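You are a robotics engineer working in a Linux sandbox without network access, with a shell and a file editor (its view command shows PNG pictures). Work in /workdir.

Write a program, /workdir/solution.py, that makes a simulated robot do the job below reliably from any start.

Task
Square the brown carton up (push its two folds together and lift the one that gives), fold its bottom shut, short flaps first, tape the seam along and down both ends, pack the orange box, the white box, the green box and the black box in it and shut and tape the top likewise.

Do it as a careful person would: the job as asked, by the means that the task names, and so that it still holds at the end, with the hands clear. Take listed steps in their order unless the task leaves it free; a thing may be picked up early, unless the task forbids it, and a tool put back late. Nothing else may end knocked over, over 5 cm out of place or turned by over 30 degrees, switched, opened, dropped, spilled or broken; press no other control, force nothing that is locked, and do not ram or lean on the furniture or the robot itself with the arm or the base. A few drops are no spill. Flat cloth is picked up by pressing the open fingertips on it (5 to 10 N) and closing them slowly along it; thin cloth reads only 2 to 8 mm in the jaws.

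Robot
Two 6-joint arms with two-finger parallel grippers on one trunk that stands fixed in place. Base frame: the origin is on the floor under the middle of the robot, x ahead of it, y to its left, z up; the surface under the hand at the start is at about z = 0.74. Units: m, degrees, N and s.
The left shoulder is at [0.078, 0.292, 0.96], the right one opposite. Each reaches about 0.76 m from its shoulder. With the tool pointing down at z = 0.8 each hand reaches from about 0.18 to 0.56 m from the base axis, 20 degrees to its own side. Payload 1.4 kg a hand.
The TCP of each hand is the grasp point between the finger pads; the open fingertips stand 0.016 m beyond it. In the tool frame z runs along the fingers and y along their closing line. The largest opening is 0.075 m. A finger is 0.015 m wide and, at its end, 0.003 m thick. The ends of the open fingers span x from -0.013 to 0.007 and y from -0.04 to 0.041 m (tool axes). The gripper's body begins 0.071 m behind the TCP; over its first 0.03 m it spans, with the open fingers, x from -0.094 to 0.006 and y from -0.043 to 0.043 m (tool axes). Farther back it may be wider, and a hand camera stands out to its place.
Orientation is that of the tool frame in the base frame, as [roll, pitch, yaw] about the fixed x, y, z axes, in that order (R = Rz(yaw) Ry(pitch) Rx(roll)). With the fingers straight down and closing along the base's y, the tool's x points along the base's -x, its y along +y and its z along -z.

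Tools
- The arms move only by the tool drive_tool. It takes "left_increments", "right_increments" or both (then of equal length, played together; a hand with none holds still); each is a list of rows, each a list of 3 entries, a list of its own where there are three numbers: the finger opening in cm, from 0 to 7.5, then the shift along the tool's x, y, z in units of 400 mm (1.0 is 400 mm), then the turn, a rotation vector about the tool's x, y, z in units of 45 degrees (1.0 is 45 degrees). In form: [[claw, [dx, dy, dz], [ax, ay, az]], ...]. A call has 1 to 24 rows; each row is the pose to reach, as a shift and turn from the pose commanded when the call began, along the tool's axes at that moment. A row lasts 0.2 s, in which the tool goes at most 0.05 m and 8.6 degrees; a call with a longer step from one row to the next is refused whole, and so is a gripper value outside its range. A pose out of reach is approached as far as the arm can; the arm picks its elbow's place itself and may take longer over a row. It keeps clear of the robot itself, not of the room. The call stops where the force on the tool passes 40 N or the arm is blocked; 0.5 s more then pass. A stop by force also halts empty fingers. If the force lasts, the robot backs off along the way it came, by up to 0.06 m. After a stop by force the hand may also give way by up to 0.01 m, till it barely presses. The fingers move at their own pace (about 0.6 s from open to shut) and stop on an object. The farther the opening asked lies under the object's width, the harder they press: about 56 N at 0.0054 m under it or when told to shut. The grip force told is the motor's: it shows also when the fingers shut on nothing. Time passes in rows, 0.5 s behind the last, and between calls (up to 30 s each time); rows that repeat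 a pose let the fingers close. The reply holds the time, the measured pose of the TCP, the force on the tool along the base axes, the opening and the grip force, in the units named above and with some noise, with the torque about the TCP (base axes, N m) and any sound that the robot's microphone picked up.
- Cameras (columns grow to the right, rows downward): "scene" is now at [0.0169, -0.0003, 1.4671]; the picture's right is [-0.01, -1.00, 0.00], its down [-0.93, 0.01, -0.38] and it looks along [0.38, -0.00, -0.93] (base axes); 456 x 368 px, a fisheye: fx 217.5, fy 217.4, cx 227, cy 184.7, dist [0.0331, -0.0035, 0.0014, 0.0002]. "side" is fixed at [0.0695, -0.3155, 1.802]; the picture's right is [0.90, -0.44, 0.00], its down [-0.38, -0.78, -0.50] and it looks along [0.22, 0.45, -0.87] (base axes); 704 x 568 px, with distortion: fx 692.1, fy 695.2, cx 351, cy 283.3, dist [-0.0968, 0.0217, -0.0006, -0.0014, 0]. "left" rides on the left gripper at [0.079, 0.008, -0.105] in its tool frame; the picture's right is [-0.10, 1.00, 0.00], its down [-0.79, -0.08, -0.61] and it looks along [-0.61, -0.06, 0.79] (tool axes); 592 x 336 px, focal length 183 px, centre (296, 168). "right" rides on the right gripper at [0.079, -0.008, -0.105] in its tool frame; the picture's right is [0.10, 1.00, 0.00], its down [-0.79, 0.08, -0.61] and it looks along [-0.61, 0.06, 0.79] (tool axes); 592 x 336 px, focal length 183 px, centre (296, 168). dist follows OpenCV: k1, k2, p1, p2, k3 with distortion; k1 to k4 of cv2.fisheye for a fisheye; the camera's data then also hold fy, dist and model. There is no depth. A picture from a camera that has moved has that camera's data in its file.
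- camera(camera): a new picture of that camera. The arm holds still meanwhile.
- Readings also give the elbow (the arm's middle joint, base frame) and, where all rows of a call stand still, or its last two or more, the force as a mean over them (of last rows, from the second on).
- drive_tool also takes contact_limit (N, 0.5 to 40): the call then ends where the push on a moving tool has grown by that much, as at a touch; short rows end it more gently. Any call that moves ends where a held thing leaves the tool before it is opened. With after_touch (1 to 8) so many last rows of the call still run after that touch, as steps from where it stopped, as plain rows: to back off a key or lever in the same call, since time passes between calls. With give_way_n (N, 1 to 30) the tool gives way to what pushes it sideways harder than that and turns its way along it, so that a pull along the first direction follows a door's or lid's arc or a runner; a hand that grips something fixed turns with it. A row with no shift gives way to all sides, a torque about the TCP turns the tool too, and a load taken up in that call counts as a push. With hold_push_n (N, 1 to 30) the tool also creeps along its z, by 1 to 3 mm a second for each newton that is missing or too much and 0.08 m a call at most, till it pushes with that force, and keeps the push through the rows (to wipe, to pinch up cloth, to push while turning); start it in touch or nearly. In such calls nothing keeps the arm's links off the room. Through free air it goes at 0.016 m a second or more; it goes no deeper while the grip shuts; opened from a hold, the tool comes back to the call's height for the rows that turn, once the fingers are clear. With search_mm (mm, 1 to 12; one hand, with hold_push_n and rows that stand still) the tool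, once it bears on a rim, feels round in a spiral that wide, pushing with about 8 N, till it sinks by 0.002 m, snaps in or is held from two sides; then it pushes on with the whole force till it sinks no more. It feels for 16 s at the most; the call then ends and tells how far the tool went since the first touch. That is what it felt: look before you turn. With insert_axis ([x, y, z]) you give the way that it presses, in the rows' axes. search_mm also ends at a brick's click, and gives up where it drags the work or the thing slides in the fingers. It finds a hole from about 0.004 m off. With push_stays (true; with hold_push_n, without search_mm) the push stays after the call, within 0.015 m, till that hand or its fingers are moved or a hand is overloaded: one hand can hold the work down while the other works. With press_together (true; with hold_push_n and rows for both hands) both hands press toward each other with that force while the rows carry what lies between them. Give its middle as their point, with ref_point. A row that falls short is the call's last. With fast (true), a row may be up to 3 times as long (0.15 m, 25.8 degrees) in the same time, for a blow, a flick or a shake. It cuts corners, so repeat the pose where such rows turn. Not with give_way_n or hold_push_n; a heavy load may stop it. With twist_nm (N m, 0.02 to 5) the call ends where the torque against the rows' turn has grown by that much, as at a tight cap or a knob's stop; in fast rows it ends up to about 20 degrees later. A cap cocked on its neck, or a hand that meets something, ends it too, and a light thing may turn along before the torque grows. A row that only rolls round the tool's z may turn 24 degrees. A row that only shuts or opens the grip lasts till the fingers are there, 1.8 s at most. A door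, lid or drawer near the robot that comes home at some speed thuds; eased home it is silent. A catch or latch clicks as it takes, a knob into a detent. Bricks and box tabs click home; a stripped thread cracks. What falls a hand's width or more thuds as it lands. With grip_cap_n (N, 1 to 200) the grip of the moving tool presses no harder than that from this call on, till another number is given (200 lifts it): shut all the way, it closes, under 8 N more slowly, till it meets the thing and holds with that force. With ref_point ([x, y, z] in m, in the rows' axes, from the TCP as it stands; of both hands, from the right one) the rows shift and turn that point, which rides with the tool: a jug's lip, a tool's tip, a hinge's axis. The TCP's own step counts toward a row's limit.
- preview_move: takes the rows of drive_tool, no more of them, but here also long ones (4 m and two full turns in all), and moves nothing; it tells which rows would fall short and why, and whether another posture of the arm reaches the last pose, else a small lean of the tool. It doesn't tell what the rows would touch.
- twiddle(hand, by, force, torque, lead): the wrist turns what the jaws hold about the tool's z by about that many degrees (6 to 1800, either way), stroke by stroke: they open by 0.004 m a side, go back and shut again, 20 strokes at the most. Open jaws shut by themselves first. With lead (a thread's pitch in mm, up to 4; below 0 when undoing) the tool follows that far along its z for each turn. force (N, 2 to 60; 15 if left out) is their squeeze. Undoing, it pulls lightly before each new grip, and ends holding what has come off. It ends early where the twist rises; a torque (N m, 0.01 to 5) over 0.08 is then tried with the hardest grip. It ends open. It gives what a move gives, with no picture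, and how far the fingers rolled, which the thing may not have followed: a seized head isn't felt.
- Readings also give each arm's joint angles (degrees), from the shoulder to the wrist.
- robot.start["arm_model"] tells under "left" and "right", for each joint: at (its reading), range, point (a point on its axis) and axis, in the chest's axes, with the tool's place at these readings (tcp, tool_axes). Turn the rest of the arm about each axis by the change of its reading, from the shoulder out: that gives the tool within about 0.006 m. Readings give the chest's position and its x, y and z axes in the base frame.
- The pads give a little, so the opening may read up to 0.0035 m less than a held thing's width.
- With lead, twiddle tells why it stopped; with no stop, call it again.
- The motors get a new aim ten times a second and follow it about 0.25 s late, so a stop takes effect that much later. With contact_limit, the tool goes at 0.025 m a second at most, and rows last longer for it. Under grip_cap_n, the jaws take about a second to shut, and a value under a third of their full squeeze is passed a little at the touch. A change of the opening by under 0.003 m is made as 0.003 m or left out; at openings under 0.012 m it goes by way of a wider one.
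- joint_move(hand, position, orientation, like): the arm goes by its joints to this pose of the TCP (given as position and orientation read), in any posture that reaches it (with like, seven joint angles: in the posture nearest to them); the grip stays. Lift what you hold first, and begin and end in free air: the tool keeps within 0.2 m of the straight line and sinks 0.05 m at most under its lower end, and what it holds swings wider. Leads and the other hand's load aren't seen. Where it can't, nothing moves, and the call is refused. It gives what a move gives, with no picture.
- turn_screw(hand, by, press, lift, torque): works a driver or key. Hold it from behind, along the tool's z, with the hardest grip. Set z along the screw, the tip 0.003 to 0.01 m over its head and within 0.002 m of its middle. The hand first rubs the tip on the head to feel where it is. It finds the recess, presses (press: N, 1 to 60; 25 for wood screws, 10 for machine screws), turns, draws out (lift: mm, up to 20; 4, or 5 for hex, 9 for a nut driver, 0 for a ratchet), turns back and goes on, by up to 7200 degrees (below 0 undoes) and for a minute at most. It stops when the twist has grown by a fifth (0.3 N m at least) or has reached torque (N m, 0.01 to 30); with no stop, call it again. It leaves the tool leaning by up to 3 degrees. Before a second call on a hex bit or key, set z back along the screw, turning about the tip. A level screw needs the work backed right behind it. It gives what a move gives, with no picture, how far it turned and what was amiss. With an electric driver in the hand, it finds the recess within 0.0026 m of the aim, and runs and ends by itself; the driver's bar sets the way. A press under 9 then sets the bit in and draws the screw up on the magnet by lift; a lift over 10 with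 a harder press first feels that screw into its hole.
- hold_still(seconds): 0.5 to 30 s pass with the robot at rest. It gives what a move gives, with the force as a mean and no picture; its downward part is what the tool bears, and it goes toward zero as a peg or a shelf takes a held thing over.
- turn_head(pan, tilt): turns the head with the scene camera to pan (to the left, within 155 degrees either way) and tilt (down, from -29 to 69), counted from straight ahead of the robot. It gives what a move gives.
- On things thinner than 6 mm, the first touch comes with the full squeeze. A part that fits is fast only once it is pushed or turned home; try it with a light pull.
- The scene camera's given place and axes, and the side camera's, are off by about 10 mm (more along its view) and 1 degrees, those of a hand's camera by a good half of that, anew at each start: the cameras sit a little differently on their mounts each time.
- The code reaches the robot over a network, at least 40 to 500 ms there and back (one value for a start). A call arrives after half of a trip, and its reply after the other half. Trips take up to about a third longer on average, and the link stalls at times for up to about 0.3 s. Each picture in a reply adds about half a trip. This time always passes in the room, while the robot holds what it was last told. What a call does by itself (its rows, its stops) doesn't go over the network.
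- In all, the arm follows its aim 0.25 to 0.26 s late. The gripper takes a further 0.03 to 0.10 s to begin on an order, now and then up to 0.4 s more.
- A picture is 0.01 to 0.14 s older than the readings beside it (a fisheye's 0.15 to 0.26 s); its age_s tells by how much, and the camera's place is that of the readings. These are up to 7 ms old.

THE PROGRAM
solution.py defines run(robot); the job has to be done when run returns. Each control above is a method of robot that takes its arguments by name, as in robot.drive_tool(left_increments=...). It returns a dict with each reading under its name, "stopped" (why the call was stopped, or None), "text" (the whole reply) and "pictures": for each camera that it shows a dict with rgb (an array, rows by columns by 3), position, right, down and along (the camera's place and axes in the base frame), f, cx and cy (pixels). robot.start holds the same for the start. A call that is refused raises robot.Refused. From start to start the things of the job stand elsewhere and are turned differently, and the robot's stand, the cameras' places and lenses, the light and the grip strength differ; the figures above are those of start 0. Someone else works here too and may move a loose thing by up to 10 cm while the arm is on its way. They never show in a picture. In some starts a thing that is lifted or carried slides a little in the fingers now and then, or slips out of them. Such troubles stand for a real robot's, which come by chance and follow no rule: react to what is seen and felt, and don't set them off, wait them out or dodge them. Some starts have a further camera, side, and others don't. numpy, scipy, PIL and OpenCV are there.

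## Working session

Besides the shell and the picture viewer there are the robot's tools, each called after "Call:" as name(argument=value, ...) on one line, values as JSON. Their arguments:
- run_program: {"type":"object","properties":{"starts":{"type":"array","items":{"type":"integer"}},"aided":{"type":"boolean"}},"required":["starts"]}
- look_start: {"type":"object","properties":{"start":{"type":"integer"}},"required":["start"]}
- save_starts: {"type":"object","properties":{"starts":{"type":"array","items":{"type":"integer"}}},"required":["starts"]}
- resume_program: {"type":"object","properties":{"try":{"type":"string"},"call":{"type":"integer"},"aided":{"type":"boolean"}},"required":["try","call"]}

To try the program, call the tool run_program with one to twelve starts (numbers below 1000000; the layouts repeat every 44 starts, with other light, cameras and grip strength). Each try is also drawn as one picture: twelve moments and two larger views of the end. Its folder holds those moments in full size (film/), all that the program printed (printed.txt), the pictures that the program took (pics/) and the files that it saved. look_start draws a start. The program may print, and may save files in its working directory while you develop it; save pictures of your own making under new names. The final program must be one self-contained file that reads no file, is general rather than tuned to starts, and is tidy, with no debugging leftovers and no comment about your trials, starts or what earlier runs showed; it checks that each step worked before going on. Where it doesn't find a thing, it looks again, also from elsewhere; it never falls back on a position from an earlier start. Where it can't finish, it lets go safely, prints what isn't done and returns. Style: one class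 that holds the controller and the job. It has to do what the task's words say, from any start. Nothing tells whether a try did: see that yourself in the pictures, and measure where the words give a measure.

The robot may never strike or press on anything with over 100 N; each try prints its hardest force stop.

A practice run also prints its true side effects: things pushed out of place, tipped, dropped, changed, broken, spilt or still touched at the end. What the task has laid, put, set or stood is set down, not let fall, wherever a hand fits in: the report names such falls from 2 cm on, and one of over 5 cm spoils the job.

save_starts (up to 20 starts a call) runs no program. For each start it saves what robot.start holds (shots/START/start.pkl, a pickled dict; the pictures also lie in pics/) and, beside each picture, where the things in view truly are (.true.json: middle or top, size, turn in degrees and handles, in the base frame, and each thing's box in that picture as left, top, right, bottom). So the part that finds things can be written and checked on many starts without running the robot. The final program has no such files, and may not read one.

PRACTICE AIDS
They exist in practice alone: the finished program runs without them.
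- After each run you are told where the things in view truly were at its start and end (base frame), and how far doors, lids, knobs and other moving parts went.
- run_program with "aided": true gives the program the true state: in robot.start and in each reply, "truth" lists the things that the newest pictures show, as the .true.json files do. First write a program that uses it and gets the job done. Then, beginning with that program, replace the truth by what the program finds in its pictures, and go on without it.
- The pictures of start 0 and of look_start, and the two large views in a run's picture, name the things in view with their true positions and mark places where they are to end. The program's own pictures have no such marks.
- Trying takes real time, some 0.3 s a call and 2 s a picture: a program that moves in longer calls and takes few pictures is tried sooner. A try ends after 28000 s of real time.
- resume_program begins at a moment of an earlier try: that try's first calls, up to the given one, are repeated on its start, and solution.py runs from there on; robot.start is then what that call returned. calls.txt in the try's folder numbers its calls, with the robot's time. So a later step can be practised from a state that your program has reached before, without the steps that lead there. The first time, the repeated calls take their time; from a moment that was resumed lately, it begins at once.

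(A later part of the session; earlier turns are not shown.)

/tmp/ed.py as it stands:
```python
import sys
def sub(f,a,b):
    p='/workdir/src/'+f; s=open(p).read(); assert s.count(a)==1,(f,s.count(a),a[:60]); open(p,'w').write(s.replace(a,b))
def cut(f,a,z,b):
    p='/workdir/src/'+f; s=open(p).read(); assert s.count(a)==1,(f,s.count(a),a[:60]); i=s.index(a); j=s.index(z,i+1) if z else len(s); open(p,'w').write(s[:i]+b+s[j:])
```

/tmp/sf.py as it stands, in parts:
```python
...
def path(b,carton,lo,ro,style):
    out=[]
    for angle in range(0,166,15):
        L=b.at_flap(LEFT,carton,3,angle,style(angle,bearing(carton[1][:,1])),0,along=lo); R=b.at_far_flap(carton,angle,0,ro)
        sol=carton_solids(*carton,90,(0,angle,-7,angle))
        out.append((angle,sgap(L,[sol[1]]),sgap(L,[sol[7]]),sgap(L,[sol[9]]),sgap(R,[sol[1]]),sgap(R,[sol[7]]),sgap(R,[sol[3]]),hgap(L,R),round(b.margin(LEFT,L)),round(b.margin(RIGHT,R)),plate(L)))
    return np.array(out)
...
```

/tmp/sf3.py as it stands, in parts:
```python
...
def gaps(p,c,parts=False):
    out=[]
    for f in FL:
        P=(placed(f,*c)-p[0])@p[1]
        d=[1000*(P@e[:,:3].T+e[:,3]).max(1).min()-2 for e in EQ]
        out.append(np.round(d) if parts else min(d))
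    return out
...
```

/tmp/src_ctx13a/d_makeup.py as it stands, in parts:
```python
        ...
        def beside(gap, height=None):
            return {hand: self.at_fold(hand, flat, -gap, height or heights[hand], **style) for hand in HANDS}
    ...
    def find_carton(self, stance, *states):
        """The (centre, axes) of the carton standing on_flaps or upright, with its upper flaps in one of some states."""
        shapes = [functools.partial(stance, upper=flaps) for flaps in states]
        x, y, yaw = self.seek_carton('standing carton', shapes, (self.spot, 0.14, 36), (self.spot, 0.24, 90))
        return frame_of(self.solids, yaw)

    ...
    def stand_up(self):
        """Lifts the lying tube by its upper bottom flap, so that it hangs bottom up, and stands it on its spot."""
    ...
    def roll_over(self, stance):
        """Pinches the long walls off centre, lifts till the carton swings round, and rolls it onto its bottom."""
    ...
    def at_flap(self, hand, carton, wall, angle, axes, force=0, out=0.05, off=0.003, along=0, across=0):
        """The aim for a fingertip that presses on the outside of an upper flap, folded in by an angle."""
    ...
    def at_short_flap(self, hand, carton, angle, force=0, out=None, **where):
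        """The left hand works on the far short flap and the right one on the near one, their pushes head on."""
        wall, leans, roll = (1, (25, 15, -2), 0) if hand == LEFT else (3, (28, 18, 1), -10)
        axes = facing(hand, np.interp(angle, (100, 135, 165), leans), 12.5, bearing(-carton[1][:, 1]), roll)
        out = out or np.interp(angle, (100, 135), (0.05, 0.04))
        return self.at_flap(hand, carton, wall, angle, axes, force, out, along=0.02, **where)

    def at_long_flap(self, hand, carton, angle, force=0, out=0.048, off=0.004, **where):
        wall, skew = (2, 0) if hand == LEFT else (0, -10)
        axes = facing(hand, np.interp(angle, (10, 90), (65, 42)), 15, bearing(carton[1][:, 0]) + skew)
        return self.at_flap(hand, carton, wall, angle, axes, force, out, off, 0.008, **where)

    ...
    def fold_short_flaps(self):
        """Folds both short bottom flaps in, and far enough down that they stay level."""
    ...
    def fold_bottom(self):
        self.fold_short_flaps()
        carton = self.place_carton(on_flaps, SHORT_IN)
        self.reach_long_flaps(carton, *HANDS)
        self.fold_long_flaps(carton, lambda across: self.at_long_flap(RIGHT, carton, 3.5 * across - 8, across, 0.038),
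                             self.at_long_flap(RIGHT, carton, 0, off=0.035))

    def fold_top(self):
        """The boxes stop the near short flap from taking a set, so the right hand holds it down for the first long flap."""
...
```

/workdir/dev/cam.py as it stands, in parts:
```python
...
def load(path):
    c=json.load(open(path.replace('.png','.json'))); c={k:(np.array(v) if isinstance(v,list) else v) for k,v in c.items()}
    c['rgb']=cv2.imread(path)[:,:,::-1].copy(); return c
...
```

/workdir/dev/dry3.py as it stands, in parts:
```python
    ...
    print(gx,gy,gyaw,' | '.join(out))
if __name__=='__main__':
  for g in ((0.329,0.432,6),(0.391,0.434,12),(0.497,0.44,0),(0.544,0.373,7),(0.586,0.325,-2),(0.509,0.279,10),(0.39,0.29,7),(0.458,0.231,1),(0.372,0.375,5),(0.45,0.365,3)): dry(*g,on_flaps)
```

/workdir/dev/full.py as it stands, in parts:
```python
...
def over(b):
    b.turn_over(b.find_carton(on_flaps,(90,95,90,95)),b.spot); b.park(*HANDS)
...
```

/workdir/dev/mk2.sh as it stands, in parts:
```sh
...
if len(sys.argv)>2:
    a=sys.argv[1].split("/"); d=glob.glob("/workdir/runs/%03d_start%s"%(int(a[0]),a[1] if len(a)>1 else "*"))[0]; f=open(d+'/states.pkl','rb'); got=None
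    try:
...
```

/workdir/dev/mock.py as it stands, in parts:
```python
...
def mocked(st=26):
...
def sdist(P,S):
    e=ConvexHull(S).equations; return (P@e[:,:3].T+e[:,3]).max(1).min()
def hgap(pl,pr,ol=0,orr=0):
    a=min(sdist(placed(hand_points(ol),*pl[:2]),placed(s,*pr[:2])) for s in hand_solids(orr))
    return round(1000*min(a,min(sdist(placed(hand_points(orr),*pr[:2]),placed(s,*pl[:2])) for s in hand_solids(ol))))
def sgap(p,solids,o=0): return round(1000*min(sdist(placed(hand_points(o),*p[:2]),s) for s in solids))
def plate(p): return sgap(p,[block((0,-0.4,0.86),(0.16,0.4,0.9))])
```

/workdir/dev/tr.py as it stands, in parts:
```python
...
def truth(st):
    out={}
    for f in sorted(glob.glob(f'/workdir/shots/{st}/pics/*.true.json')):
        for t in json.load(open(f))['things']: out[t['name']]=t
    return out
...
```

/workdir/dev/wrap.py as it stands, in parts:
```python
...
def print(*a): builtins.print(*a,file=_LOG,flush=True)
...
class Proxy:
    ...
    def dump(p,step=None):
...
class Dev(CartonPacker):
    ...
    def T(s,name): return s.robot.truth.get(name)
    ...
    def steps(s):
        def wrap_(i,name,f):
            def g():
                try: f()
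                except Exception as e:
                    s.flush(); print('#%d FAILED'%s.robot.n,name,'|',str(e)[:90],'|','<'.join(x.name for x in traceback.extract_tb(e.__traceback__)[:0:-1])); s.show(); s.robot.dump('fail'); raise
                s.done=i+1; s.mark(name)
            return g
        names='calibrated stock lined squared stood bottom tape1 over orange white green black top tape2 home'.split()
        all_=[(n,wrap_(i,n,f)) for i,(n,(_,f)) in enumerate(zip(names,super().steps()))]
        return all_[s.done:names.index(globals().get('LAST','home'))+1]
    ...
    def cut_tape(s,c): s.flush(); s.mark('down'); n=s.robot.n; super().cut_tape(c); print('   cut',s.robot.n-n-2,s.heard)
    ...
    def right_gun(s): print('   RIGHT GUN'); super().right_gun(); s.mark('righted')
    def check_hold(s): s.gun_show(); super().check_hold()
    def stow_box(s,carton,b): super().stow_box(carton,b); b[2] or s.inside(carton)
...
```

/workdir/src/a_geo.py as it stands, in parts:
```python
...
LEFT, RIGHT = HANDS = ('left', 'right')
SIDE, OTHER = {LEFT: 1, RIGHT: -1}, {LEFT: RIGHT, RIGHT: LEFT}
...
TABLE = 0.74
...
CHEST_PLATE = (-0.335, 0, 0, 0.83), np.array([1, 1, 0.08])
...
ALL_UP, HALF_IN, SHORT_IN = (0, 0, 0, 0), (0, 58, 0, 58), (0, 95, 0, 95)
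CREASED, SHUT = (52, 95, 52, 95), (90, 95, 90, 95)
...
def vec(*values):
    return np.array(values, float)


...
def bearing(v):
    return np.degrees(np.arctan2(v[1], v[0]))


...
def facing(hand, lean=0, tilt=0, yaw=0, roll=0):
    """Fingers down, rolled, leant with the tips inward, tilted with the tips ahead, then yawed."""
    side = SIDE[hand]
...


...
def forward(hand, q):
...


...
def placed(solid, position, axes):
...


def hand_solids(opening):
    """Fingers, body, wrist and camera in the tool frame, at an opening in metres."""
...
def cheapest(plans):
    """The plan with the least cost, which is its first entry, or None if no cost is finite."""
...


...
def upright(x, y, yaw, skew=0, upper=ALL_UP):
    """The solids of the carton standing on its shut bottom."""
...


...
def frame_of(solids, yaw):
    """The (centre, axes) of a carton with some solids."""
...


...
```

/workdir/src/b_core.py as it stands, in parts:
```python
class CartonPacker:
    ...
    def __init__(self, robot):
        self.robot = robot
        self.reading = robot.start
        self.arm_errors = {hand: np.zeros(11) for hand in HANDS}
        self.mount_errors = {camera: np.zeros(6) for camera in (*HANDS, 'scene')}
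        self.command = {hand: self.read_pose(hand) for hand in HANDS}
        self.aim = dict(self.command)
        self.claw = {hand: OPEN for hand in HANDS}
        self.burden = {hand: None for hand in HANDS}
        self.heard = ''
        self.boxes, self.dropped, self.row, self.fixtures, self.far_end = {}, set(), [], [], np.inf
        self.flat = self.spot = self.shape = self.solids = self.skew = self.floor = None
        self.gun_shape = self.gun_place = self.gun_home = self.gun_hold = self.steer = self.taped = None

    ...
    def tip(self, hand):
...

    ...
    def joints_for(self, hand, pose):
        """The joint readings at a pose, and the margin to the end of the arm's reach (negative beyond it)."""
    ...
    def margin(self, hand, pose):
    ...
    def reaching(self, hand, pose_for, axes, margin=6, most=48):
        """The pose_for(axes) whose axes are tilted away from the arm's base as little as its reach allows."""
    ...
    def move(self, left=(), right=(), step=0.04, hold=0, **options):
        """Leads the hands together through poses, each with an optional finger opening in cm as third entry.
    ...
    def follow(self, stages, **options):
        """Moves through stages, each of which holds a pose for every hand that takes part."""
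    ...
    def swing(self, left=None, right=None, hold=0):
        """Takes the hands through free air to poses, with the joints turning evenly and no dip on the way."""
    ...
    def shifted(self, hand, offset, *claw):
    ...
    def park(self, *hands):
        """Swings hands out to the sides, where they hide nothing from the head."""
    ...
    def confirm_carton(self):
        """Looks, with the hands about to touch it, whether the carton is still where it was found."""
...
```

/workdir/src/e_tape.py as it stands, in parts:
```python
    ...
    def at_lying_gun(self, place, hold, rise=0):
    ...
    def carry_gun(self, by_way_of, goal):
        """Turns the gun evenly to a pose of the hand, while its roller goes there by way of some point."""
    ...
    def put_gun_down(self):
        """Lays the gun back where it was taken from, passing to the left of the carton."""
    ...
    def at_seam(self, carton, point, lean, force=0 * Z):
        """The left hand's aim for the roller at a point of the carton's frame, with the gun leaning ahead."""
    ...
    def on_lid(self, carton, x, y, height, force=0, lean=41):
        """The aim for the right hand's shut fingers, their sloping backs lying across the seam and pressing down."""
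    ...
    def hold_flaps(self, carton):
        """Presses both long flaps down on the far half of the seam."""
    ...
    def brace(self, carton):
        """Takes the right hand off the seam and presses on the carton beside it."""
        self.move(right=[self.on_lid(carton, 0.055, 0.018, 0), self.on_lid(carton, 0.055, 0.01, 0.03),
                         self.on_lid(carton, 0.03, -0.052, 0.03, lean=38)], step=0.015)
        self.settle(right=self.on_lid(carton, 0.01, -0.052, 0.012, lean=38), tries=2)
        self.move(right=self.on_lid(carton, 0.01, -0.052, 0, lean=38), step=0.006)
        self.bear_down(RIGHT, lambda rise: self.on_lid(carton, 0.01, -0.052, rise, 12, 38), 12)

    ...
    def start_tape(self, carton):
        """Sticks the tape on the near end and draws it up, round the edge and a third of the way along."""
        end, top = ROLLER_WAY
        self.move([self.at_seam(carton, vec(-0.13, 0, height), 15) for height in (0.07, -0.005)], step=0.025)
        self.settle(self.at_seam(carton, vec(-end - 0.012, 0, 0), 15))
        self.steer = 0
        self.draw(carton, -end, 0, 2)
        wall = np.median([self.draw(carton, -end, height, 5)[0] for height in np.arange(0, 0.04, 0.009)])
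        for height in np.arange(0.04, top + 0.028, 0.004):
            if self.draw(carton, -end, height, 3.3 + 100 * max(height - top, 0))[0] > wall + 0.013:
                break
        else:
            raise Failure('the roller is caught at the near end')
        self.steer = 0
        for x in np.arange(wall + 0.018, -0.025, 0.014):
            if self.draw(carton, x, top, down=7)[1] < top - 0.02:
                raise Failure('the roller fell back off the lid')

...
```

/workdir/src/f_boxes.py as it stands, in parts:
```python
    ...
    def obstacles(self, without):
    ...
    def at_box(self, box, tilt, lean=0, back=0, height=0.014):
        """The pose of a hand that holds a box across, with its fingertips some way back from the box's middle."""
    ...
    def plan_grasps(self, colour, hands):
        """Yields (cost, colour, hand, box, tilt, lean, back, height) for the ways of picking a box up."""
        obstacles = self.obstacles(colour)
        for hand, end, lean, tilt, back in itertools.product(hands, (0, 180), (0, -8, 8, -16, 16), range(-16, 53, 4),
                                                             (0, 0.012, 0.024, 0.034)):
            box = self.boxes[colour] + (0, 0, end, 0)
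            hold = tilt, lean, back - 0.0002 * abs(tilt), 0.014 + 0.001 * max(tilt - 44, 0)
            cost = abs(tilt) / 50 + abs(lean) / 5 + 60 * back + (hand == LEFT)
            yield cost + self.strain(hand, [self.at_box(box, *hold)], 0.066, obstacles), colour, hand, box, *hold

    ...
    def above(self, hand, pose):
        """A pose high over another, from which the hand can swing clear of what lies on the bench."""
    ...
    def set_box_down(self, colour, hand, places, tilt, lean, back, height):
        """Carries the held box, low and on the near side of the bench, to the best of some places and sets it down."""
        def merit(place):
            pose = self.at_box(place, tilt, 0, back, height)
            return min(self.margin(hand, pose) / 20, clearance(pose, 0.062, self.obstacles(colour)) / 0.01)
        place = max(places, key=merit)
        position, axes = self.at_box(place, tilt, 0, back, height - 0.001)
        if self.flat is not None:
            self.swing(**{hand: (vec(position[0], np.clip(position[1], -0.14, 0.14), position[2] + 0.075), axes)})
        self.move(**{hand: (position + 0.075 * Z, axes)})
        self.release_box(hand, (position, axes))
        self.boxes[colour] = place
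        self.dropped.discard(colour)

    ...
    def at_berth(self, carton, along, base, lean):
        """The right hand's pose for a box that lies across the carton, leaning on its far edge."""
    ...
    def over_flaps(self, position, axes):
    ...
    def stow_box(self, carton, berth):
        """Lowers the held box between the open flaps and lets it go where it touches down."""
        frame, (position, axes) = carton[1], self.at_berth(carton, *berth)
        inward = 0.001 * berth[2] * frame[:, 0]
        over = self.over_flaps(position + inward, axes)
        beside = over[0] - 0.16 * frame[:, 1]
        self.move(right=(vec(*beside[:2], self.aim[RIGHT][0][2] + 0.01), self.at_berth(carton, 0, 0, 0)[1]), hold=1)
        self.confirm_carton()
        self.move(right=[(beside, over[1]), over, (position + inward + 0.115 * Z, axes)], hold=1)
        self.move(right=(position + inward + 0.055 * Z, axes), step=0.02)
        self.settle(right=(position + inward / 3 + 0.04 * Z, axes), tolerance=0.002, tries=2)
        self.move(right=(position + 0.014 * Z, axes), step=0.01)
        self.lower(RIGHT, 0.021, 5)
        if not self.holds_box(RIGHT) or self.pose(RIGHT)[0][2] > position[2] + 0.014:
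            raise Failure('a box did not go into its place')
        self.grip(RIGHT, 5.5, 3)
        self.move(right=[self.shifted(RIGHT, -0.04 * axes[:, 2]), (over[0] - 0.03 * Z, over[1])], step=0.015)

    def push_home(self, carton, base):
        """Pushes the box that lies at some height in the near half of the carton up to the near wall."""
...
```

```bash
cd /workdir && cat > /tmp/t1.py <<'EOF'
exec(open('/workdir/dev/mock.py').read())
b=mocked(9); T=truth(9); c=T['orange box']
for end in (0,180):
    box=vec(*c['centre'][:2],c['yaw']+end,TABLE); p=b.at_box(box,-16,16,-0.003,0.014)
    print([ (b.joints_for(RIGHT,(p[0]+r*Z,p[1]))[0].round(),round(b.margin(RIGHT,(p[0]+r*Z,p[1])),1)) for r in (0,0.045,0.07)], b.joints_for(RIGHT,b.above(RIGHT,p)))
EOF
python3 /tmp/t1.py
```

```text
[(array([  8.,  75.,  40.,  44.,  80., 112.]), np.float64(6.0)), (array([  8.,  71.,  37.,  52.,  80., 112.]), np.float64(4.1)), (array([  8.,  71.,  32.,  57.,  80., 112.]), np.float64(2.2))] (array([  7.031 ,  60.0975,  42.5099,  55.1267,  79.8465, 111.1593]), np.float64(6.840735694454651))
[(array([ 19.,  88.,  14., 100.,  95., -57.]), np.float64(-103.8)), (array([ 19.,  85.,  14., 103.,  95., -57.]), np.float64(-105.1)), (array([ 19.,  83.,  14., 105.,  95., -57.]), np.float64(-106.5))] (array([ 20.7424,  74.7572,  13.7608,  65.6154,  99.5555, -56.1859]), np.float64(-25.859592239777793))
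```

```bash
cd /workdir && cat > /tmp/t1.py <<'EOF'
exec(open('/workdir/dev/mock.py').read())
b=mocked(9)
for x in (0.33,0.41):
  for y in (-0.3,-0.42,-0.55):
    print(x,y,[round(min(b.margin(RIGHT,(p[0]+r*Z,p[1])) for r in (0,0.075))) for t in (-16,-12,-8,-4,0,20,36,48) for p in [b.at_box(vec(x,y,0,TABLE),t)]])
b.fixtures=[CHEST_PLATE]; b.gun_place=vec(0.41,0.3,-105); b.solids=upright(0.382,-0.04,25)
for x,y in ((0.22,-0.4),(0.25,-0.4),(0.28,-0.3),(0.24,-0.2),(0.459,-0.093),(0.47,-0.12),(0.42,-0.16),(0.35,-0.18),(0.3,-0.19),(0.55,-0.05),(0.22,-0.1)):
    out=[]
    for yaw in (0,25,60,90,115,150):
        b.boxes={'white':vec(x,y,yaw,TABLE)}; p=cheapest(b.plan_grasps('white',[RIGHT])); out.append('-' if not p else '%.1f:%d/%d/%d'%(p[0],p[4],p[5],p[6]*1000))
        if not p:
            b.solids=upright(0.382,0.01,25); p=cheapest(b.plan_grasps('white',[RIGHT])); out[-1]+='(-)' if not p else '(%.1f:%d/%d/%d)'%(p[0],p[4],p[5],p[6]*1000);  b.solids=upright(0.382,-0.04,25)
    print(x,y,*out)
EOF
python3 /tmp/t1.py
```

```text
0.33 -0.3 [24, 29, 33, 38, 42, 29, 12, 1]
0.33 -0.42 [23, 27, 32, 36, 41, 36, 21, 11]
0.33 -0.55 [15, 20, 25, 29, 34, 55, 44, 37]
0.41 -0.3 [12, 18, 23, 29, 35, 48, 30, 19]
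0.41 -0.42 [9, 15, 21, 27, 32, 55, 37, 26]
0.41 -0.55 [-10, 2, 10, 17, 23, 51, 58, 48]
0.22 -0.4 -(-) -(-) 2.0:-12/8/-2 2.0:-16/0/-3 1.4:-16/0/-3 5.7:-16/-16/-3
0.25 -0.4 0.2:-12/0/-2 0.3:-16/0/-3 0.0:0/0/0 0.0:0/0/0 0.0:0/0/0 0.2:-12/0/-2
0.28 -0.3 0.0:0/0/0 0.0:0/0/0 0.0:0/0/0 0.0:0/0/0 0.0:0/0/0 0.0:0/0/0
0.24 -0.2 4.1:-16/8/-3 -(0.9:-16/0/-3) 2.4:12/8/-2 0.4:-16/0/-3 0.0:0/0/0 0.7:-16/0/-3
0.459 -0.093 -(1.7:-4/8/0) -(4.8:0/16/0) -(1.0:48/0/-9) 3.1:52/0/23 2.4:48/0/14 -(5.7:-16/16/-3)
0.47 -0.12 5.0:-4/16/0 -(0.0:0/0/0) 2.5:52/0/13 1.1:52/0/-10 0.9:44/0/-8 -(0.2:-12/0/-2)
0.42 -0.16 1.1:-16/0/-3 4.8:0/16/0 1.1:48/0/-9 0.9:44/0/-8 0.7:36/0/-7 5.7:-16/16/-3
0.35 -0.18 2.2:-16/8/-3 4.9:48/8/14 1.8:52/0/1 1.0:48/0/-9 1.4:36/0/4 1.5:0/0/0
0.3 -0.19 3.8:40/8/-8 3.2:40/0/4 0.6:32/0/-6 0.8:40/0/-8 0.0:0/0/0 0.3:-16/0/-3
0.55 -0.05 -(5.8:16/16/-3) 6.0:20/16/-4 8.9:48/16/24 3.1:52/0/23 4.1:-4/8/0 -(-)
0.22 -0.1 -(-) -(-) -(-) 7.2:48/16/24 1.8:-16/0/-3 -(4.2:20/0/30)
```

```bash
cd /workdir && python3 - <<'P'
exec(open('/workdir/dev/ed.py').read())
f='f_boxes.py'
cut(f,"        obstacles = self.obstacles(colour)\n        for hand, end, lean","            box = self.boxes[colour] + (0, 0, end, 0)",'''        obstacles, tilts = self.obstacles(colour), range(-16 if self.boxes[colour][0] < 0.5 else 0, 53, 4)
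        for hand, end, lean, tilt, back in itertools.product(hands, (0, 180), (0, -8, 8, -16, 16), tilts,
                                                             (0, 0.012, 0.024, 0.034)):
''')
sub(f,'''        if self.flat is not None:
            self.swing(**{hand: (vec(position[0], np.clip(position[1], -0.14, 0.14), position[2] + 0.075), axes)})
''','''        if self.flat is not None and self.tip(hand)[0] > 0.5:
            near = vec(position[0], np.clip(position[1], -0.14, 0.14), position[2] + 0.075)
            self.swing(**{hand: self.reaching(hand, lambda axes: (near, axes), axes)})
''')
P
cat > dev/dry2.py <<'EOF'
exec(open('/workdir/dev/mock.py').read())
def rig(x=0.382,y=-0.04,yaw=25,gy=None):
    b=mocked(26); b.spot=vec(x,y,yaw); gy=gy or y+0.38; b.gun_home=vec(0.42,gy,8); b.low.clear(); b.out=[]; b.path=[]
    pl=b.play
    def play(rows,**k):
        n=max(map(len,rows.values()))
        for i in range(n): b.path.append({h:forward(h,rows[h][i][0]) if h in rows else b.command[h] for h in HANDS})
        pl(rows,**k)
    b.play=play
    for n in ('confirm_carton','wait','check_hold'): setattr(b,n,lambda *a:None)
    def rep(t,gap=True):
        g=min((hgap(p[LEFT],p[RIGHT]) for p in b.path[::2] if np.linalg.norm(p[LEFT][0]-p[RIGHT][0])<0.25),default=99) if gap else ''
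        pt=min((plate(p[h]) for p in b.path[::2] for h in HANDS if p[h][0][0]<0.33),default=99)
        b.out.append('%s %s g%s p%s'%(t,'/'.join('%d'%min((x[0] for x in b.low if x[1]==h),default=99) for h in HANDS),g,pt)); 
        if V: b.rep(t)
        b.low.clear(); b.path.clear()
    b.r=rep
    def fc(stance,*s): b.solids=stance(x,y,yaw,0,s[0]); b.skew=0; return frame_of(b.solids,yaw)
    def plf(hand,carton,steadying):
        b.follow([{hand:b.at_long_flap(hand,carton,a,f,0.05),OTHER[hand]:steadying(f*np.cos(np.radians(a)))} for a,f in ((-10,0),(10,4),(20,6),(45,5),(60,5),(75,5),(90,5))])
    b.push_long_flap=plf; b.bear_down=lambda h,f,F:b.move(**{h:f(0)}) or 0
    b.find_carton=fc; b.find_tube=lambda:vec(np.clip(x,0.35,0.43),gy-0.31,0); b.opening=lambda h:0.022 if h==LEFT else 0.047
    return b
def dry(y,x=0.382,yaw=25,gy=None):
    b=rig(x,y,yaw,gy); rep=b.r; fc=b.find_carton
    b.stand_up(); rep('stand'); b.fold_short_flaps(); rep('short')
    b.fold_short_flaps=lambda:None; b.fold_bottom(); rep('long')
    for stance in (on_flaps,upright):
        c=fc(stance,SHUT); b.hold_flaps(c); rep('hold')
        b.gun_place=vec(0.41, max(b.gun_home[1] - 0.065, b.spot[1] + 0.29), -105); b.gun_hold=b.TAPING_HOLD
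        b.swing(b.at_lying_gun(b.gun_place,b.gun_hold,0.03)); b.carry_gun(placed(vec(-0.03, 0.135, 0.085), *c), b.at_seam(c, vec(-0.125, 0.02, 0.085), 15)); rep('carry')
        b.move([b.at_seam(c,vec(*p),l) for *p,l in ((-0.13,0,0.07,15),(-0.13,0,-0.005,15),(-0.111,0,0.06,15),(-0.03,0,0.06,15))]); b.brace(c)
        b.move([b.at_seam(c,vec(*p),l) for *p,l in ((0.08,0,0.06,42),(0.12,0,0.06,42),(0.111,0,0.008,42))],step=0.01); b.steer=0; b.cut_tape(c); rep('tape')
        b.put_gun_down(); rep('down')
    b.park(*HANDS); b.roll_over(on_flaps); rep('roll')
    c=fc(upright,ALL_UP); b.lower=lambda h,*a:b.move(**{h:b.shifted(h,-0.014*Z)}); b.holds_box=lambda h:True; gaps=[]
    for berth in b.BERTHS:
        b.swing(right=b.at_box(vec(0.38,-0.4,0,0.81),10,0,0.015,0.019)); b.path.clear(); b.stow_box(c,berth); gaps.append(min(sgap(p[RIGHT],b.solids,0.048) for p in b.path))
        if berth[2]: b.path.clear(); b.push_home(c,berth[1]); gaps.append(min(sgap(p[RIGHT],b.solids) for p in b.path))
    rep('pack %s'%gaps); b.park(*HANDS); b.fold_top(); rep('top')
    print(x,y,yaw,' | '.join(b.out),flush=True)
V=False
if __name__=='__main__':
    dry(-0.04); dry(-0.11,gy=0.23); dry(-0.02,gy=0.45); dry(-0.04,0.362,30); dry(-0.04,0.402,20)
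EOF
python3 dev/dry2.py
```

```text
0.382 -0.04 25 stand 99/18 g99 p14 | short 6/14 g50 p31 | long 18/8 g28 p95 | hold 99/11 g99 p110 | carry 19/99 g52 p95 | tape 28/6 g12 p55 | down 18/99 g99 p102 | hold 99/18 g99 p109 | carry 19/99 g53 p77 | tape 24/18 g12 p25 | down 18/99 g99 p102 | roll 18/18 g69 p-7 | pack [5, 3, 6, 8, 3, 10] 99/-10 g99 p113 | top 7/7 g14 p-9
0.382 -0.11 25 stand 99/17 g99 p14 | short 14/18 g44 p30 | long 18/2 g27 p108 | hold 99/6 g99 p109 | carry 19/99 g56 p100 | tape 38/4 g12 p55 | down 18/99 g99 p95 | hold 99/18 g99 p108 | carry 19/99 g52 p77 | tape 27/10 g12 p25 | down 18/99 g99 p95 | roll 12/12 g67 p-7 | pack [5, 3, 6, 8, 3, 10] 99/-5 g99 p113 | top 14/6 g14 p-9
0.382 -0.02 25 stand 99/18 g99 p14 | short 6/11 g50 p32 | long 18/7 g28 p95 | hold 99/13 g99 p110 | carry 19/99 g52 p114 | tape 24/8 g12 p55 | down 18/99 g99 p113 | hold 99/18 g99 p109 | carry 19/99 g57 p77 | tape 24/18 g12 p25 | down 18/99 g99 p113 | roll 18/18 g69 p-7 | pack [5, 3, 6, 8, 3, 10] 99/-13 g99 p113 | top 8/6 g13 p-9
0.362 -0.04 30 stand 99/18 g99 p4 | short 6/18 g50 p30 | long 18/6 g28 p31 | hold 99/9 g99 p110 | carry 19/99 g51 p95 | tape 34/5 g12 p51 | down 18/99 g99 p102 | hold 99/18 g99 p108 | carry 19/99 g51 p77 | tape 24/15 g12 p2 | down 18/99 g99 p102 | roll 9/18 g68 p-20 | pack [5, 3, 6, 8, 3, 10] 99/-8 g99 p113 | top 7/7 g14 p-13
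0.402 -0.04 20 stand 99/18 g99 p23 | short 10/9 g43 p51 | long 18/7 g27 p109 | hold 99/14 g99 p110 | carry 19/99 g54 p95 | tape 22/10 g12 p61 | down 18/99 g99 p102 | hold 99/18 g99 p110 | carry 19/99 g54 p81 | tape 22/18 g12 p50 | down 18/99 g99 p102 | roll 18/18 g69 p42 | pack [5, 3, 6, 8, 3, 10] 99/-13 g99 p113 | top 12/10 g12 p-4
```

```bash
cd /workdir && cat > /tmp/t1.py <<'EOF'
exec(open('/workdir/dev/dry2.py').read().split("if __name__")[0])
b=rig(); fc=b.find_carton
import traceback
pl=b.play
def play(rows,**k):
    n0=len(b.path); l0=len(b.low); pl(rows,**k)
    G=[hgap(p[LEFT],p[RIGHT]) if np.linalg.norm(p[LEFT][0]-p[RIGHT][0])<0.25 else 99 for p in b.path[n0:]]
    m=min(x[0] for x in b.low[l0:])
    if min(G)<30 or m<5: print([(x.name,x.lineno) for x in traceback.extract_stack()[-4:-2]],'gap',min(G),int(np.argmin(G)),len(G),'margin',m,b.low[-1][2] if m<5 else '')
b.play=play
c=fc(upright,SHUT); b.hold_flaps(c); b.gun_hold=b.TAPING_HOLD
b.swing(b.at_seam(c,vec(-0.13,0,0.07),15))
for *p,l in ((-0.13,0,-0.005,15),(-0.111,0,0.06,15),(-0.06,0,0.06,15),(-0.03,0,0.06,15)): print(p); b.move(b.at_seam(c,vec(*p),l))
b.brace(c)
for x in (-0.01,0.01,0.03,0.05,0.08,0.12): print(x); b.move(b.at_seam(c,vec(x,0,0.06),np.interp(x, (-0.04, 0.08), (15, 42))))
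b.move(b.at_seam(c,vec(0.111,0,0.008),42)); b.steer=0; b.cut_tape(c)
b.park(*HANDS); print('pack')
c=fc(upright,ALL_UP); b.lower=lambda h,*a:b.move(**{h:b.shifted(h,-0.014*Z)}); b.holds_box=lambda h:True
for berth in b.BERTHS[:2]:
    b.swing(right=b.at_box(vec(0.38,-0.4,0,0.81),10,0,0.015,0.019)); b.stow_box(c,berth); b.push_home(c,berth[1])
b.park(*HANDS); print('top'); b.fold_top()
EOF
python3 /tmp/t1.py
```

```text
[-0.13, 0, -0.005]
[-0.111, 0, 0.06]
[-0.06, 0, 0.06]
[-0.03, 0, 0.06]
[('<module>', 14), ('brace', 1372)] gap 11 5 11 margin 28.4 
-0.01
0.01
0.03
0.05
0.08
0.12
pack
[('<module>', 20), ('stow_box', 1716)] gap 99 0 10 margin -1.2 [ 36.  43.  64.  89.  77. -79.]
[('<module>', 20), ('stow_box', 1717)] gap 99 0 3 margin 3.5 [ 36.  46.  74.  77.  77. -79.]
top
[('plf', 20), ('follow', 591)] gap 14 6 8 margin 23.5 
[('fold_long_flaps', 1171), ('<lambda>', 21)] gap 28 0 1 margin 47.1 
[('fold_top', 1204), ('fold_long_flaps', 1172)] gap 29 0 14 margin 42.6 
[('fold_long_flaps', 1176), ('follow', 591)] gap 27 5 14 margin 27.9 
```

```bash
cd /workdir && python3 - <<'P'
exec(open('/workdir/dev/ed.py').read())
f='f_boxes.py'
sub(f,'''        self.move(right=(vec(*beside[:2], self.aim[RIGHT][0][2] + 0.01), self.at_berth(carton, 0, 0, 0)[1]), hold=1)
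        self.confirm_carton()
        self.move(right=[(beside, over[1]), over, (position + inward + 0.115 * Z, axes)], hold=1)
''','''        self.move(right=self.reaching(RIGHT, lambda axes: (vec(*beside[:2], TABLE + 0.115), axes), axes), hold=1)
        self.confirm_carton()
        self.move(right=[self.over_flaps(beside, axes), over], hold=1)
''')
sub('e_tape.py','''self.on_lid(carton, 0.03, -0.052, 0.03, lean=38)], step=0.015)''','''self.on_lid(carton, 0.055, -0.052, 0.025, lean=38)], step=0.015)''')
sub('e_tape.py','''self.on_lid(carton, 0.055, 0.01, 0.03),''','''self.on_lid(carton, 0.06, 0.01, 0.025),''')
import glob,pickle
C={}
for d in sorted(glob.glob('runs/0[6-7]*')):
    try:
        f=open(d+'/states.pkl','rb')
        for i in range(60):
            x=pickle.load(f)
            if x['step']=='calibrated': C[int(d.split('start')[1])]=x['vars']['arm_errors']; break
    except Exception as e: pass
print(sorted(C)); pickle.dump(C,open('dev/calibs.pkl','wb'))
import numpy as np
for k,v in C.items(): print(k,v['left'][:6].round(1),v['right'][:6].round(1))
P
cat > dev/gaps.py <<'EOF'
exec(open('/workdir/dev/dry2.py').read().split("if __name__")[0])
C=pickle.load(open('/workdir/dev/calibs.pkl','rb'))
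def ng(b,pl,pr):
    return hgap(forward(LEFT,b.joints_for(LEFT,pl)[0]),forward(RIGHT,b.joints_for(RIGHT,pr)[0]))
def table(stages):
    b=rig(); rows={}
    for k,e in [('true',{h:np.zeros(11) for h in HANDS}),*C.items()]:
        b.arm_errors=e
        for name,S in stages(b).items(): rows.setdefault(name,[]).append(min(ng(b,*s) for s in S))
    for n,r in rows.items(): print(n,r[0],sorted(r[1:]))
def std(b):
    c=b.find_carton(upright,SHUT); b.gun_hold=b.TAPING_HOLD; f=b.find_carton(on_flaps,SHUT)
    def near(angle, force=0, **where):
        axes = facing(RIGHT, 0, np.interp(angle, (30, 90), (45, 32)), bearing(c[1][:, 0]) + 12)
        return b.at_flap(RIGHT, c, 3, min(angle, 95), axes, force, along=-0.022, **where)
    seam=lambda x:b.at_seam(c,vec(x,0,0.06),np.interp(x, (-0.04, 0.08), (15, 42)),-7*Z)
    return {'short':[(b.at_short_flap(LEFT,f,a,3),b.at_short_flap(RIGHT,f,a,3)) for a in (105,135,150,165)],
     'long':[(b.at_long_flap(LEFT,f,90,12,0.05),b.at_long_flap(RIGHT,f,a,5,0.05)) for a in (60,75,90)],
     'topshort':[(b.at_short_flap(LEFT,c,a,3),near(a,3)) for a in (105,135,150,165)],
     'toplong':[(b.at_long_flap(LEFT,c,a,5,0.05),near(95,10)) for a in (45,60,75,90)],
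     'hold':[(seam(-0.025),b.on_lid(c,0.055,0.018,0,12))],
     'brace':[(seam(-0.025),b.on_lid(c,*p,lean=l)) for *p,l in ((0.06,0.01,0.025,41),(0.057,-0.02,0.025,40),(0.055,-0.052,0.025,38),(0.01,-0.052,0.012,38))],
     'pass':[(seam(x),b.on_lid(c,0.01,-0.052,0,12,38)) for x in (-0.02,0.01,0.04,0.08,0.12)]}
if __name__=='__main__': table(std)
EOF
python3 dev/gaps.py
```

```text
[0, 1, 2, 3, 4, 5, 11, 25, 26, 27, 34, 37]
1 [-0.7  0.3  1.   3.9 -0.3 -1.5] [-0.3  0.7  0.2 -5.5 -0.9  1.9]
26 [-0.7  0.4  0.8 -1.1 -2.2 -2.6] [-0.6  0.1  0.3  1.6 -2.  -1.2]
0 [ 0.3  0.1 -0.7  2.6  0.2  1. ] [ 0.1 -0.1  0.3  1.4 -0.7 -2. ]
2 [ 0.  -0.  -0.4  0.4 -2.5  1. ] [0.4 0.  0.8 0.4 2.7 1. ]
3 [-0.2  0.   0.8  0.5 -0.5  1.9] [-0.1  0.3  0.4  4.2 -1.1  0.7]
4 [-0.   0.1 -0.6  0.7  0.2  0.4] [-0.3  0.5  0.7 -0.5 -2.3  1.3]
5 [ 0.2  0.5  0.2 -2.3  1.6  0.3] [ 0.2  0.5  1.1 -0.9  1.9  0.9]
11 [-0.2  0.4  0.3 -2.1 -0.1 -1.4] [ 0.3  1.   0.  -7.5  2.4  0.5]
25 [-0.4  0.5  0.6  0.9 -1.9  3.3] [-0.3  0.7  1.   3.  -0.6 -3.4]
27 [ 0.5 -0.2  0.2  2.4  3.9 -0.4] [ 0.   0.2  0.7  0.6 -1.6 -4.1]
34 [-0.8  0.5  0.8  0.9 -2.2  2. ] [-0.2  0.5  0.2 -0.3  2.  -3.5]
37 [-0.2  0.4  0.8 -1.5 -0.4  0.2] [-0.   0.3 -0.2  1.6 -0.1  1.2]
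short 59 [34, 45, 47, 48, 51, 51, 53, 54, 57, 57, 63, 63]
long 55 [45, 46, 47, 47, 48, 49, 51, 51, 53, 54, 58, 61]
topshort 35 [14, 27, 28, 29, 33, 34, 35, 36, 37, 37, 38, 39]
toplong 14 [9, 10, 10, 10, 11, 11, 11, 11, 13, 13, 15, 17]
hold 23 [16, 18, 21, 21, 24, 25, 26, 26, 28, 28, 35, 36]
brace 0 [-9, -8, -6, -6, -5, -5, -5, 1, 13, 15, 16, 29]
pass 37 [28, 28, 30, 31, 31, 34, 34, 35, 39, 40, 43, 45]
```

```bash
cd /workdir && cat > /tmp/t1.py <<'EOF'
exec(open('/workdir/dev/gaps.py').read().split("if __name__")[0])
b=rig(); c=b.find_carton(upright,SHUT); b.gun_hold=b.TAPING_HOLD
seam=lambda x:b.at_seam(c,vec(x,0,0.06),np.interp(x, (-0.04, 0.08), (15, 42)),-7*Z)
L=seam(-0.03); loc=lambda P:((P-c[0])@c[1]).round(3)
print('left tcp',loc(L[0]),(c[1].T@L[1]).round(2))
for p in ((0.055,0.018,0,12,41),(0.055,0.018,0,0,41),(0.06,0.01,0.025,0,41),(0.057,-0.02,0.025,0,40),(0.055,-0.052,0.025,0,38),(0.03,-0.052,0.025,0,38),(0.01,-0.052,0.012,0,38),(0.01,-0.052,0,12,38),(0.055,-0.02,0.012,0,41),(0.055,-0.052,0.012,0,41),(0.055,-0.02,0.02,0,46),(0.04,-0.052,0.02,0,46)):
    R=b.on_lid(c,*p); 
    D=[[round(1000*min(sdist(placed(np.array([a+(bb-a)*s for a,bb in itertools.combinations(sl,2) for s in np.linspace(0,1,7)]),*L[:2]),placed(sr,*R[:2])),9)) for sl in hand_solids(0.022)] for sr in hand_solids(0)]
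    print(p,hgap(L,R),np.unravel_index(np.argmin(D),(5,5)),'cam',loc(placed(vec(0.079,0,-0.105),*R[:2])),'wrist',loc(placed(vec(-0.044,0,-0.2),*R[:2])),round(b.margin(RIGHT,R)))
EOF
python3 /tmp/t1.py
```

```text
Traceback (most recent call last):
  File "/tmp/t1.py", line 1, in <module>
    exec(open('/workdir/dev/gaps.py').read().split("if __name__")[0])
    ~~~~^^^^^^^^^^^^^^^^^^^^^^^^^^^^^^^^^^^^^^^^^^^^^^^^^^^^^^^^^^^^^
  File "<string>", line 1
    exec(open('/workdir/dev/dry2.py').read().split("
                                                   ^
SyntaxError: unterminated string literal (detected at line 1)
```

```bash
cd /workdir && sed -i "s/^if __name__=='__main__':/if sys.argv[0].endswith('dry2.py'):/" dev/dry2.py && sed -i "s/^if __name__=='__main__':/if sys.argv[0].endswith('gaps.py'):/; s/.read().split(\"if __name__\")\[0\]/.read()/" dev/gaps.py && sed -i 's/.read().split("if __name__")\[0\]/.read()/' /tmp/t1.py && python3 /tmp/t1.py
```

```text
left tcp [-0.004  0.004  0.229] [[-0.34  0.94 -0.  ]
 [ 0.11  0.04 -0.99]
 [-0.93 -0.33 -0.12]]
(0.055, 0.018, 0, 12, 41) 23 (np.int64(4), np.int64(0)) cam [0.039 0.004 0.165] wrist [ 0.04  -0.151  0.18 ] 34
(0.055, 0.018, 0, 0, 41) 7 (np.int64(4), np.int64(0)) cam [ 0.04  -0.     0.197] wrist [ 0.041 -0.155  0.188] 34
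(0.06, 0.01, 0.025, 0, 41) 8 (np.int64(4), np.int64(0)) cam [ 0.045 -0.008  0.222] wrist [ 0.046 -0.163  0.213] 34
(0.057, -0.02, 0.025, 0, 40) 13 (np.int64(4), np.int64(0)) cam [ 0.042 -0.036  0.223] wrist [ 0.043 -0.191  0.216] 30
(0.055, -0.052, 0.025, 0, 38) 23 (np.int64(4), np.int64(0)) cam [ 0.04  -0.063  0.223] wrist [ 0.04  -0.218  0.222] 26
(0.03, -0.052, 0.025, 0, 38) 22 (np.int64(4), np.int64(0)) cam [ 0.015 -0.063  0.223] wrist [ 0.015 -0.218  0.222] 29
(0.01, -0.052, 0.012, 0, 38) 27 (np.int64(4), np.int64(0)) cam [-0.005 -0.063  0.21 ] wrist [-0.005 -0.218  0.209] 34
(0.01, -0.052, 0, 12, 38) 37 (np.int64(4), np.int64(0)) cam [-0.006 -0.06   0.168] wrist [-0.003 -0.214  0.19 ] 39
(0.055, -0.02, 0.012, 0, 41) 15 (np.int64(4), np.int64(0)) cam [ 0.04  -0.038  0.209] wrist [ 0.041 -0.193  0.2  ] 32
(0.055, -0.052, 0.012, 0, 41) 35 (np.int64(4), np.int64(0)) cam [ 0.04  -0.07   0.209] wrist [ 0.041 -0.225  0.2  ] 26
(0.055, -0.02, 0.02, 0, 46) 17 (np.int64(4), np.int64(0)) cam [ 0.04  -0.051  0.216] wrist [ 0.042 -0.205  0.193] 29
(0.04, -0.052, 0.02, 0, 46) 37 (np.int64(4), np.int64(0)) cam [ 0.025 -0.083  0.216] wrist [ 0.027 -0.237  0.193] 25
```

```bash
cd /workdir && python3 - <<'P'
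exec(open('/workdir/dev/ed.py').read())
sub('e_tape.py',"for x in np.arange(wall + 0.018, -0.025, 0.014):","for x in np.linspace(wall + 0.018, -0.04, 5):")
P
sed -i 's/seam(-0.025)/seam(-0.037)/g' dev/gaps.py; python3 dev/gaps.py | tail -3; cat > /tmp/t1.py <<'EOF'
exec(open('/workdir/dev/gaps.py').read())
b=rig(); c=b.find_carton(upright,SHUT); loc=lambda P:((P-c[0])@c[1]).round(3)
def near(angle, force=0, yaw=12,lean=0,tilt=32,along=-0.022,**where):
    axes = facing(RIGHT, lean, tilt, bearing(c[1][:, 0]) + yaw)
    return b.at_flap(RIGHT, c, 3, min(angle, 95), axes, force, along=along, **where)
def left(angle,force,skew=0,tilt=15,along=0.008):
    axes = facing(LEFT, np.interp(angle, (10, 90), (65, 42)), tilt, bearing(c[1][:, 0]) + skew)
    return b.at_flap(LEFT,c,2,angle,axes,force,0.05,0.004,along)
for lk,rk in (({},{}),({'skew':-10},{}),({'tilt':5},{}),({'along':0.018},{}),({},{'lean':8}),({},{'yaw':20}),({},{'tilt':38}),({'tilt':8},{'lean':6})):
  out=[]
  for a,f in ((60,5),(75,5),(90,5),(90,12)):
    L,R=left(a,f,**lk),near(95,10,**rk)
    D=[[sdist(placed(np.array([a+(bb-a)*s for a,bb in itertools.combinations(sl,2) for s in np.linspace(0,1,7)]),*L[:2]),placed(sr,*R[:2])) for sl in hand_solids(0)] for sr in hand_solids(0)]
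    out.append((hgap(L,R),*map(int,np.unravel_index(np.argmin(D),(5,5))),round(b.margin(LEFT,L)),round(b.margin(RIGHT,R)),plate(R)))
  print(lk,rk,out)
EOF
python3 /tmp/t1.py
```

```text
hold 23 [18, 20, 24, 27, 28, 28, 28, 29, 30, 36, 36, 48]
brace 15 [2, 7, 8, 9, 10, 13, 13, 15, 27, 28, 28, 33]
pass 37 [28, 28, 30, 31, 31, 34, 34, 35, 39, 40, 43, 45]
{} {} [(21, 2, 2, 41, 42, 28), (14, 2, 2, 44, 42, 28), (14, 2, 2, 48, 42, 28), (28, 2, 2, 47, 42, 28)]
{'skew': -10} {} [(27, 2, 1, 46, 42, 28), (18, 2, 2, 49, 42, 28), (15, 2, 2, 52, 42, 28), (29, 2, 2, 51, 42, 28)]
{'tilt': 5} {} [(31, 2, 1, 44, 42, 28), (28, 2, 1, 48, 42, 28), (25, 2, 2, 52, 42, 28), (24, 2, 2, 51, 42, 28)]
{'along': 0.018} {} [(28, 2, 1, 42, 42, 28), (24, 2, 2, 46, 42, 28), (19, 2, 2, 49, 42, 28), (28, 2, 2, 48, 42, 28)]
{} {'lean': 8} [(30, 2, 2, 41, 43, 40), (25, 2, 2, 44, 43, 40), (22, 2, 2, 48, 43, 40), (37, 2, 2, 47, 43, 40)]
{} {'yaw': 20} [(26, 2, 1, 41, 43, 40), (21, 2, 2, 44, 43, 40), (17, 2, 2, 48, 43, 40), (27, 2, 2, 47, 43, 40)]
{} {'tilt': 38} [(32, 2, 1, 41, 35, 19), (27, 2, 2, 44, 35, 19), (21, 2, 2, 48, 35, 19), (30, 2, 2, 47, 35, 19)]
{'tilt': 8} {'lean': 6} [(30, 2, 1, 43, 43, 37), (25, 2, 2, 47, 43, 37), (22, 2, 2, 51, 43, 37), (33, 2, 2, 50, 43, 37)]
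```

```bash
cd /workdir && cat > /tmp/t1.py <<'EOF'
exec(open('/workdir/dev/gaps.py').read())
b=rig(); c=b.find_carton(upright,ALL_UP)
def near(b,angle, force=0, yaw=12,lean=0,tilt=32,along=-0.022,**where):
    axes = facing(RIGHT, lean, np.interp(angle, (30, 90), (45, tilt)), bearing(c[1][:, 0]) + yaw)
    return b.at_flap(RIGHT, c, 3, min(angle, 95), axes, force, along=along, **where)
for l in (0,4,7): print(l,[sgap(near(b,a,lean=l),[b.solids[0],b.solids[1],b.solids[7]]) for a in (0,30,60,95)])
def st(b):
    b.gun_hold=b.TAPING_HOLD
    seam=b.at_seam(c,vec(-0.037,0,0.06),15,-7*Z); o={}
    for *p,l in ((0.055,0.018,0,0,41),(0.06,0.018,0,0,41),(0.06,0.01,0.025,0,41),(0.068,0.01,0.025,0,41),(0.06,0.01,0.025,0,47),(0.06,-0.02,0.025,0,47),(0.05,-0.052,0.025,0,47),(0.03,-0.052,0.02,0,43),(0.01,-0.052,0.012,0,38)):
        o[str((*p,l))]=[(seam,b.on_lid(c,*p,lean=l))]
    return o
table(st)
EOF
python3 /tmp/t1.py
```

```text
0 [21, 18, 9, 0]
4 [19, 15, 7, -1]
7 [18, 13, 6, -2]
(0.055, 0.018, 0, 0, 41) 17 [8, 8, 11, 12, 12, 13, 15, 18, 27, 30, 32, 44]
(0.06, 0.018, 0, 0, 41) 20 [10, 11, 15, 15, 16, 16, 17, 19, 31, 33, 36, 49]
(0.06, 0.01, 0.025, 0, 41) 16 [4, 8, 10, 11, 13, 13, 15, 18, 29, 30, 31, 45]
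(0.068, 0.01, 0.025, 0, 41) 22 [9, 13, 14, 17, 18, 18, 20, 23, 33, 36, 37, 49]
(0.06, 0.01, 0.025, 0, 47) 22 [9, 13, 15, 15, 18, 19, 20, 22, 33, 35, 36, 49]
(0.06, -0.02, 0.025, 0, 47) 30 [17, 21, 24, 25, 26, 26, 28, 31, 40, 43, 45, 58]
(0.05, -0.052, 0.025, 0, 47) 36 [29, 31, 32, 32, 34, 35, 36, 38, 42, 48, 50, 59]
(0.03, -0.052, 0.02, 0, 43) 33 [25, 25, 27, 27, 29, 30, 31, 33, 36, 37, 41, 50]
(0.01, -0.052, 0.012, 0, 38) 28 [14, 15, 16, 19, 20, 22, 24, 25, 29, 30, 31, 34]
```

```bash
cd /workdir && cat > /tmp/t1.py <<'EOF'
exec(open('/workdir/dev/mock.py').read())
def P(r,h): return np.array(r[h+'_position']),Rotation.from_euler('xyz',r[h+'_orientation'],degrees=True).as_matrix()
res=[]
for d in sorted(glob.glob('/workdir/runs/07[2-4]*')):
    for l in open(d+'/calls.jsonl'):
        x=json.loads(l); r=x['r']
        if 'left_position' not in r: continue
        L,R=P(r,LEFT),P(r,RIGHT)
        if np.linalg.norm(L[0]-R[0])<0.24:
            g=hgap(L,R,r['left_grip_width'].__round__(3),0)
            if g<17:
                D=[[sdist(placed(np.array([a+(bb-a)*s for a,bb in itertools.combinations(sl,2) for s in np.linspace(0,1,7)]),*L[:2]),placed(sr,*R[:2])) for sl in hand_solids(r['left_grip_width'])] for sr in hand_solids(0)]
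                res.append((g,d[-11:],x['n'],tuple(map(int,np.unravel_index(np.argmin(D),(5,5)))),(r.get('stopped') or '')[:60],[str(v)[:80] for k,v in r.items() if 'reach' in k]))
for r in sorted(res)[:22]: print(r)
EOF
python3 /tmp/t1.py; grep -n TAPING_HOLD /tmp/src_ctx12a/e_tape.py | head -1; grep -h "meet" runs/07*/log.txt | cut -c1-220
```

```text
(-11, '/072_start1', 698, (1, 1), '', [])
(-11, '/072_start1', 764, (1, 1), '', [])
(-11, '/072_start1', 765, (1, 1), '', [])
(-10, '/072_start1', 376, (1, 1), '', [])
(-10, '/072_start1', 377, (1, 1), '', [])
(-10, '/072_start1', 378, (1, 1), '', [])
(-10, '/072_start1', 439, (1, 1), '', [])
(-10, '/072_start1', 440, (1, 1), '', [])
(-10, '/072_start1', 441, (1, 1), '', [])
(-10, '/072_start1', 697, (1, 1), '', [])
(-10, '/072_start1', 699, (1, 1), '', [])
(-10, '/072_start1', 700, (1, 1), '', [])
(-10, '/072_start1', 701, (1, 1), '', [])
(-10, '/072_start1', 763, (1, 1), '', [])
(-9, '/072_start1', 379, (1, 1), '', [])
(-9, '/072_start1', 702, (1, 1), '', [])
(4, '074_start27', 561, (2, 2), '', [])
(5, '/074_start1', 256, (2, 2), '', [])
(6, '/072_start1', 380, (1, 1), '', [])
(6, '/072_start1', 435, (1, 1), '', [])
(6, '/072_start1', 759, (1, 1), '', [])
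(6, '/074_start1', 257, (2, 2), '', [])
3:    TAPING_HOLD = (vec(-0.092, -0.017, -0.002), rot(X, 180))
#540 right hand out of reach,  row 1 (row 1: the arm would meet the robot's body; short by 0.005 m and 0.0 degrees)
#552 right hand out of reach,  row 9 (row 9: the arm would meet the robot's body; short by 0.026 m and 7.0 degrees)
#563 right hand out of reach,  row 9 (row 9: the arm would meet the robot's body; short by 0.024 m and 7.0 degrees)
#574 right hand out of reach,  row 9 (row 9: the arm would meet the robot's body; short by 0.023 m and 6.0 degrees)
#255 left hand out of reach, a row 4 (row 4: the arm would meet the other arm; short by 0.005 m and 3.0 degrees)
#255 right hand out of reach,  row 4 (row 4: the arm would meet the other arm; short by 0.003 m and 2.0 degrees)
#258 left hand out of reach, a row 2 (row 2: the arm would meet the other arm; short by 0.009 m and 0.0 degrees)
#261 right hand out of reach,  row 2 (row 2: the arm would meet the other arm; short by 0.01 m and 0.0 degrees)
#216 right hand out of reach,  row 1 (row 1: the arm would meet the robot's body; short by 0.015 m and 0.0 degrees)
#229 right hand out of reach,  row 1 (row 1: the arm would meet the robot's body; short by 0.007 m and 0.0 degrees)
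#240 right hand out of reach,  row 4 (row 4: the arm would meet the robot's body; short by 0.003 m and 0.0 degrees)
#244 right hand out of reach,  row 1 (row 1: the arm would meet the robot's body; short by 0.004 m and 1.0 degrees)
```

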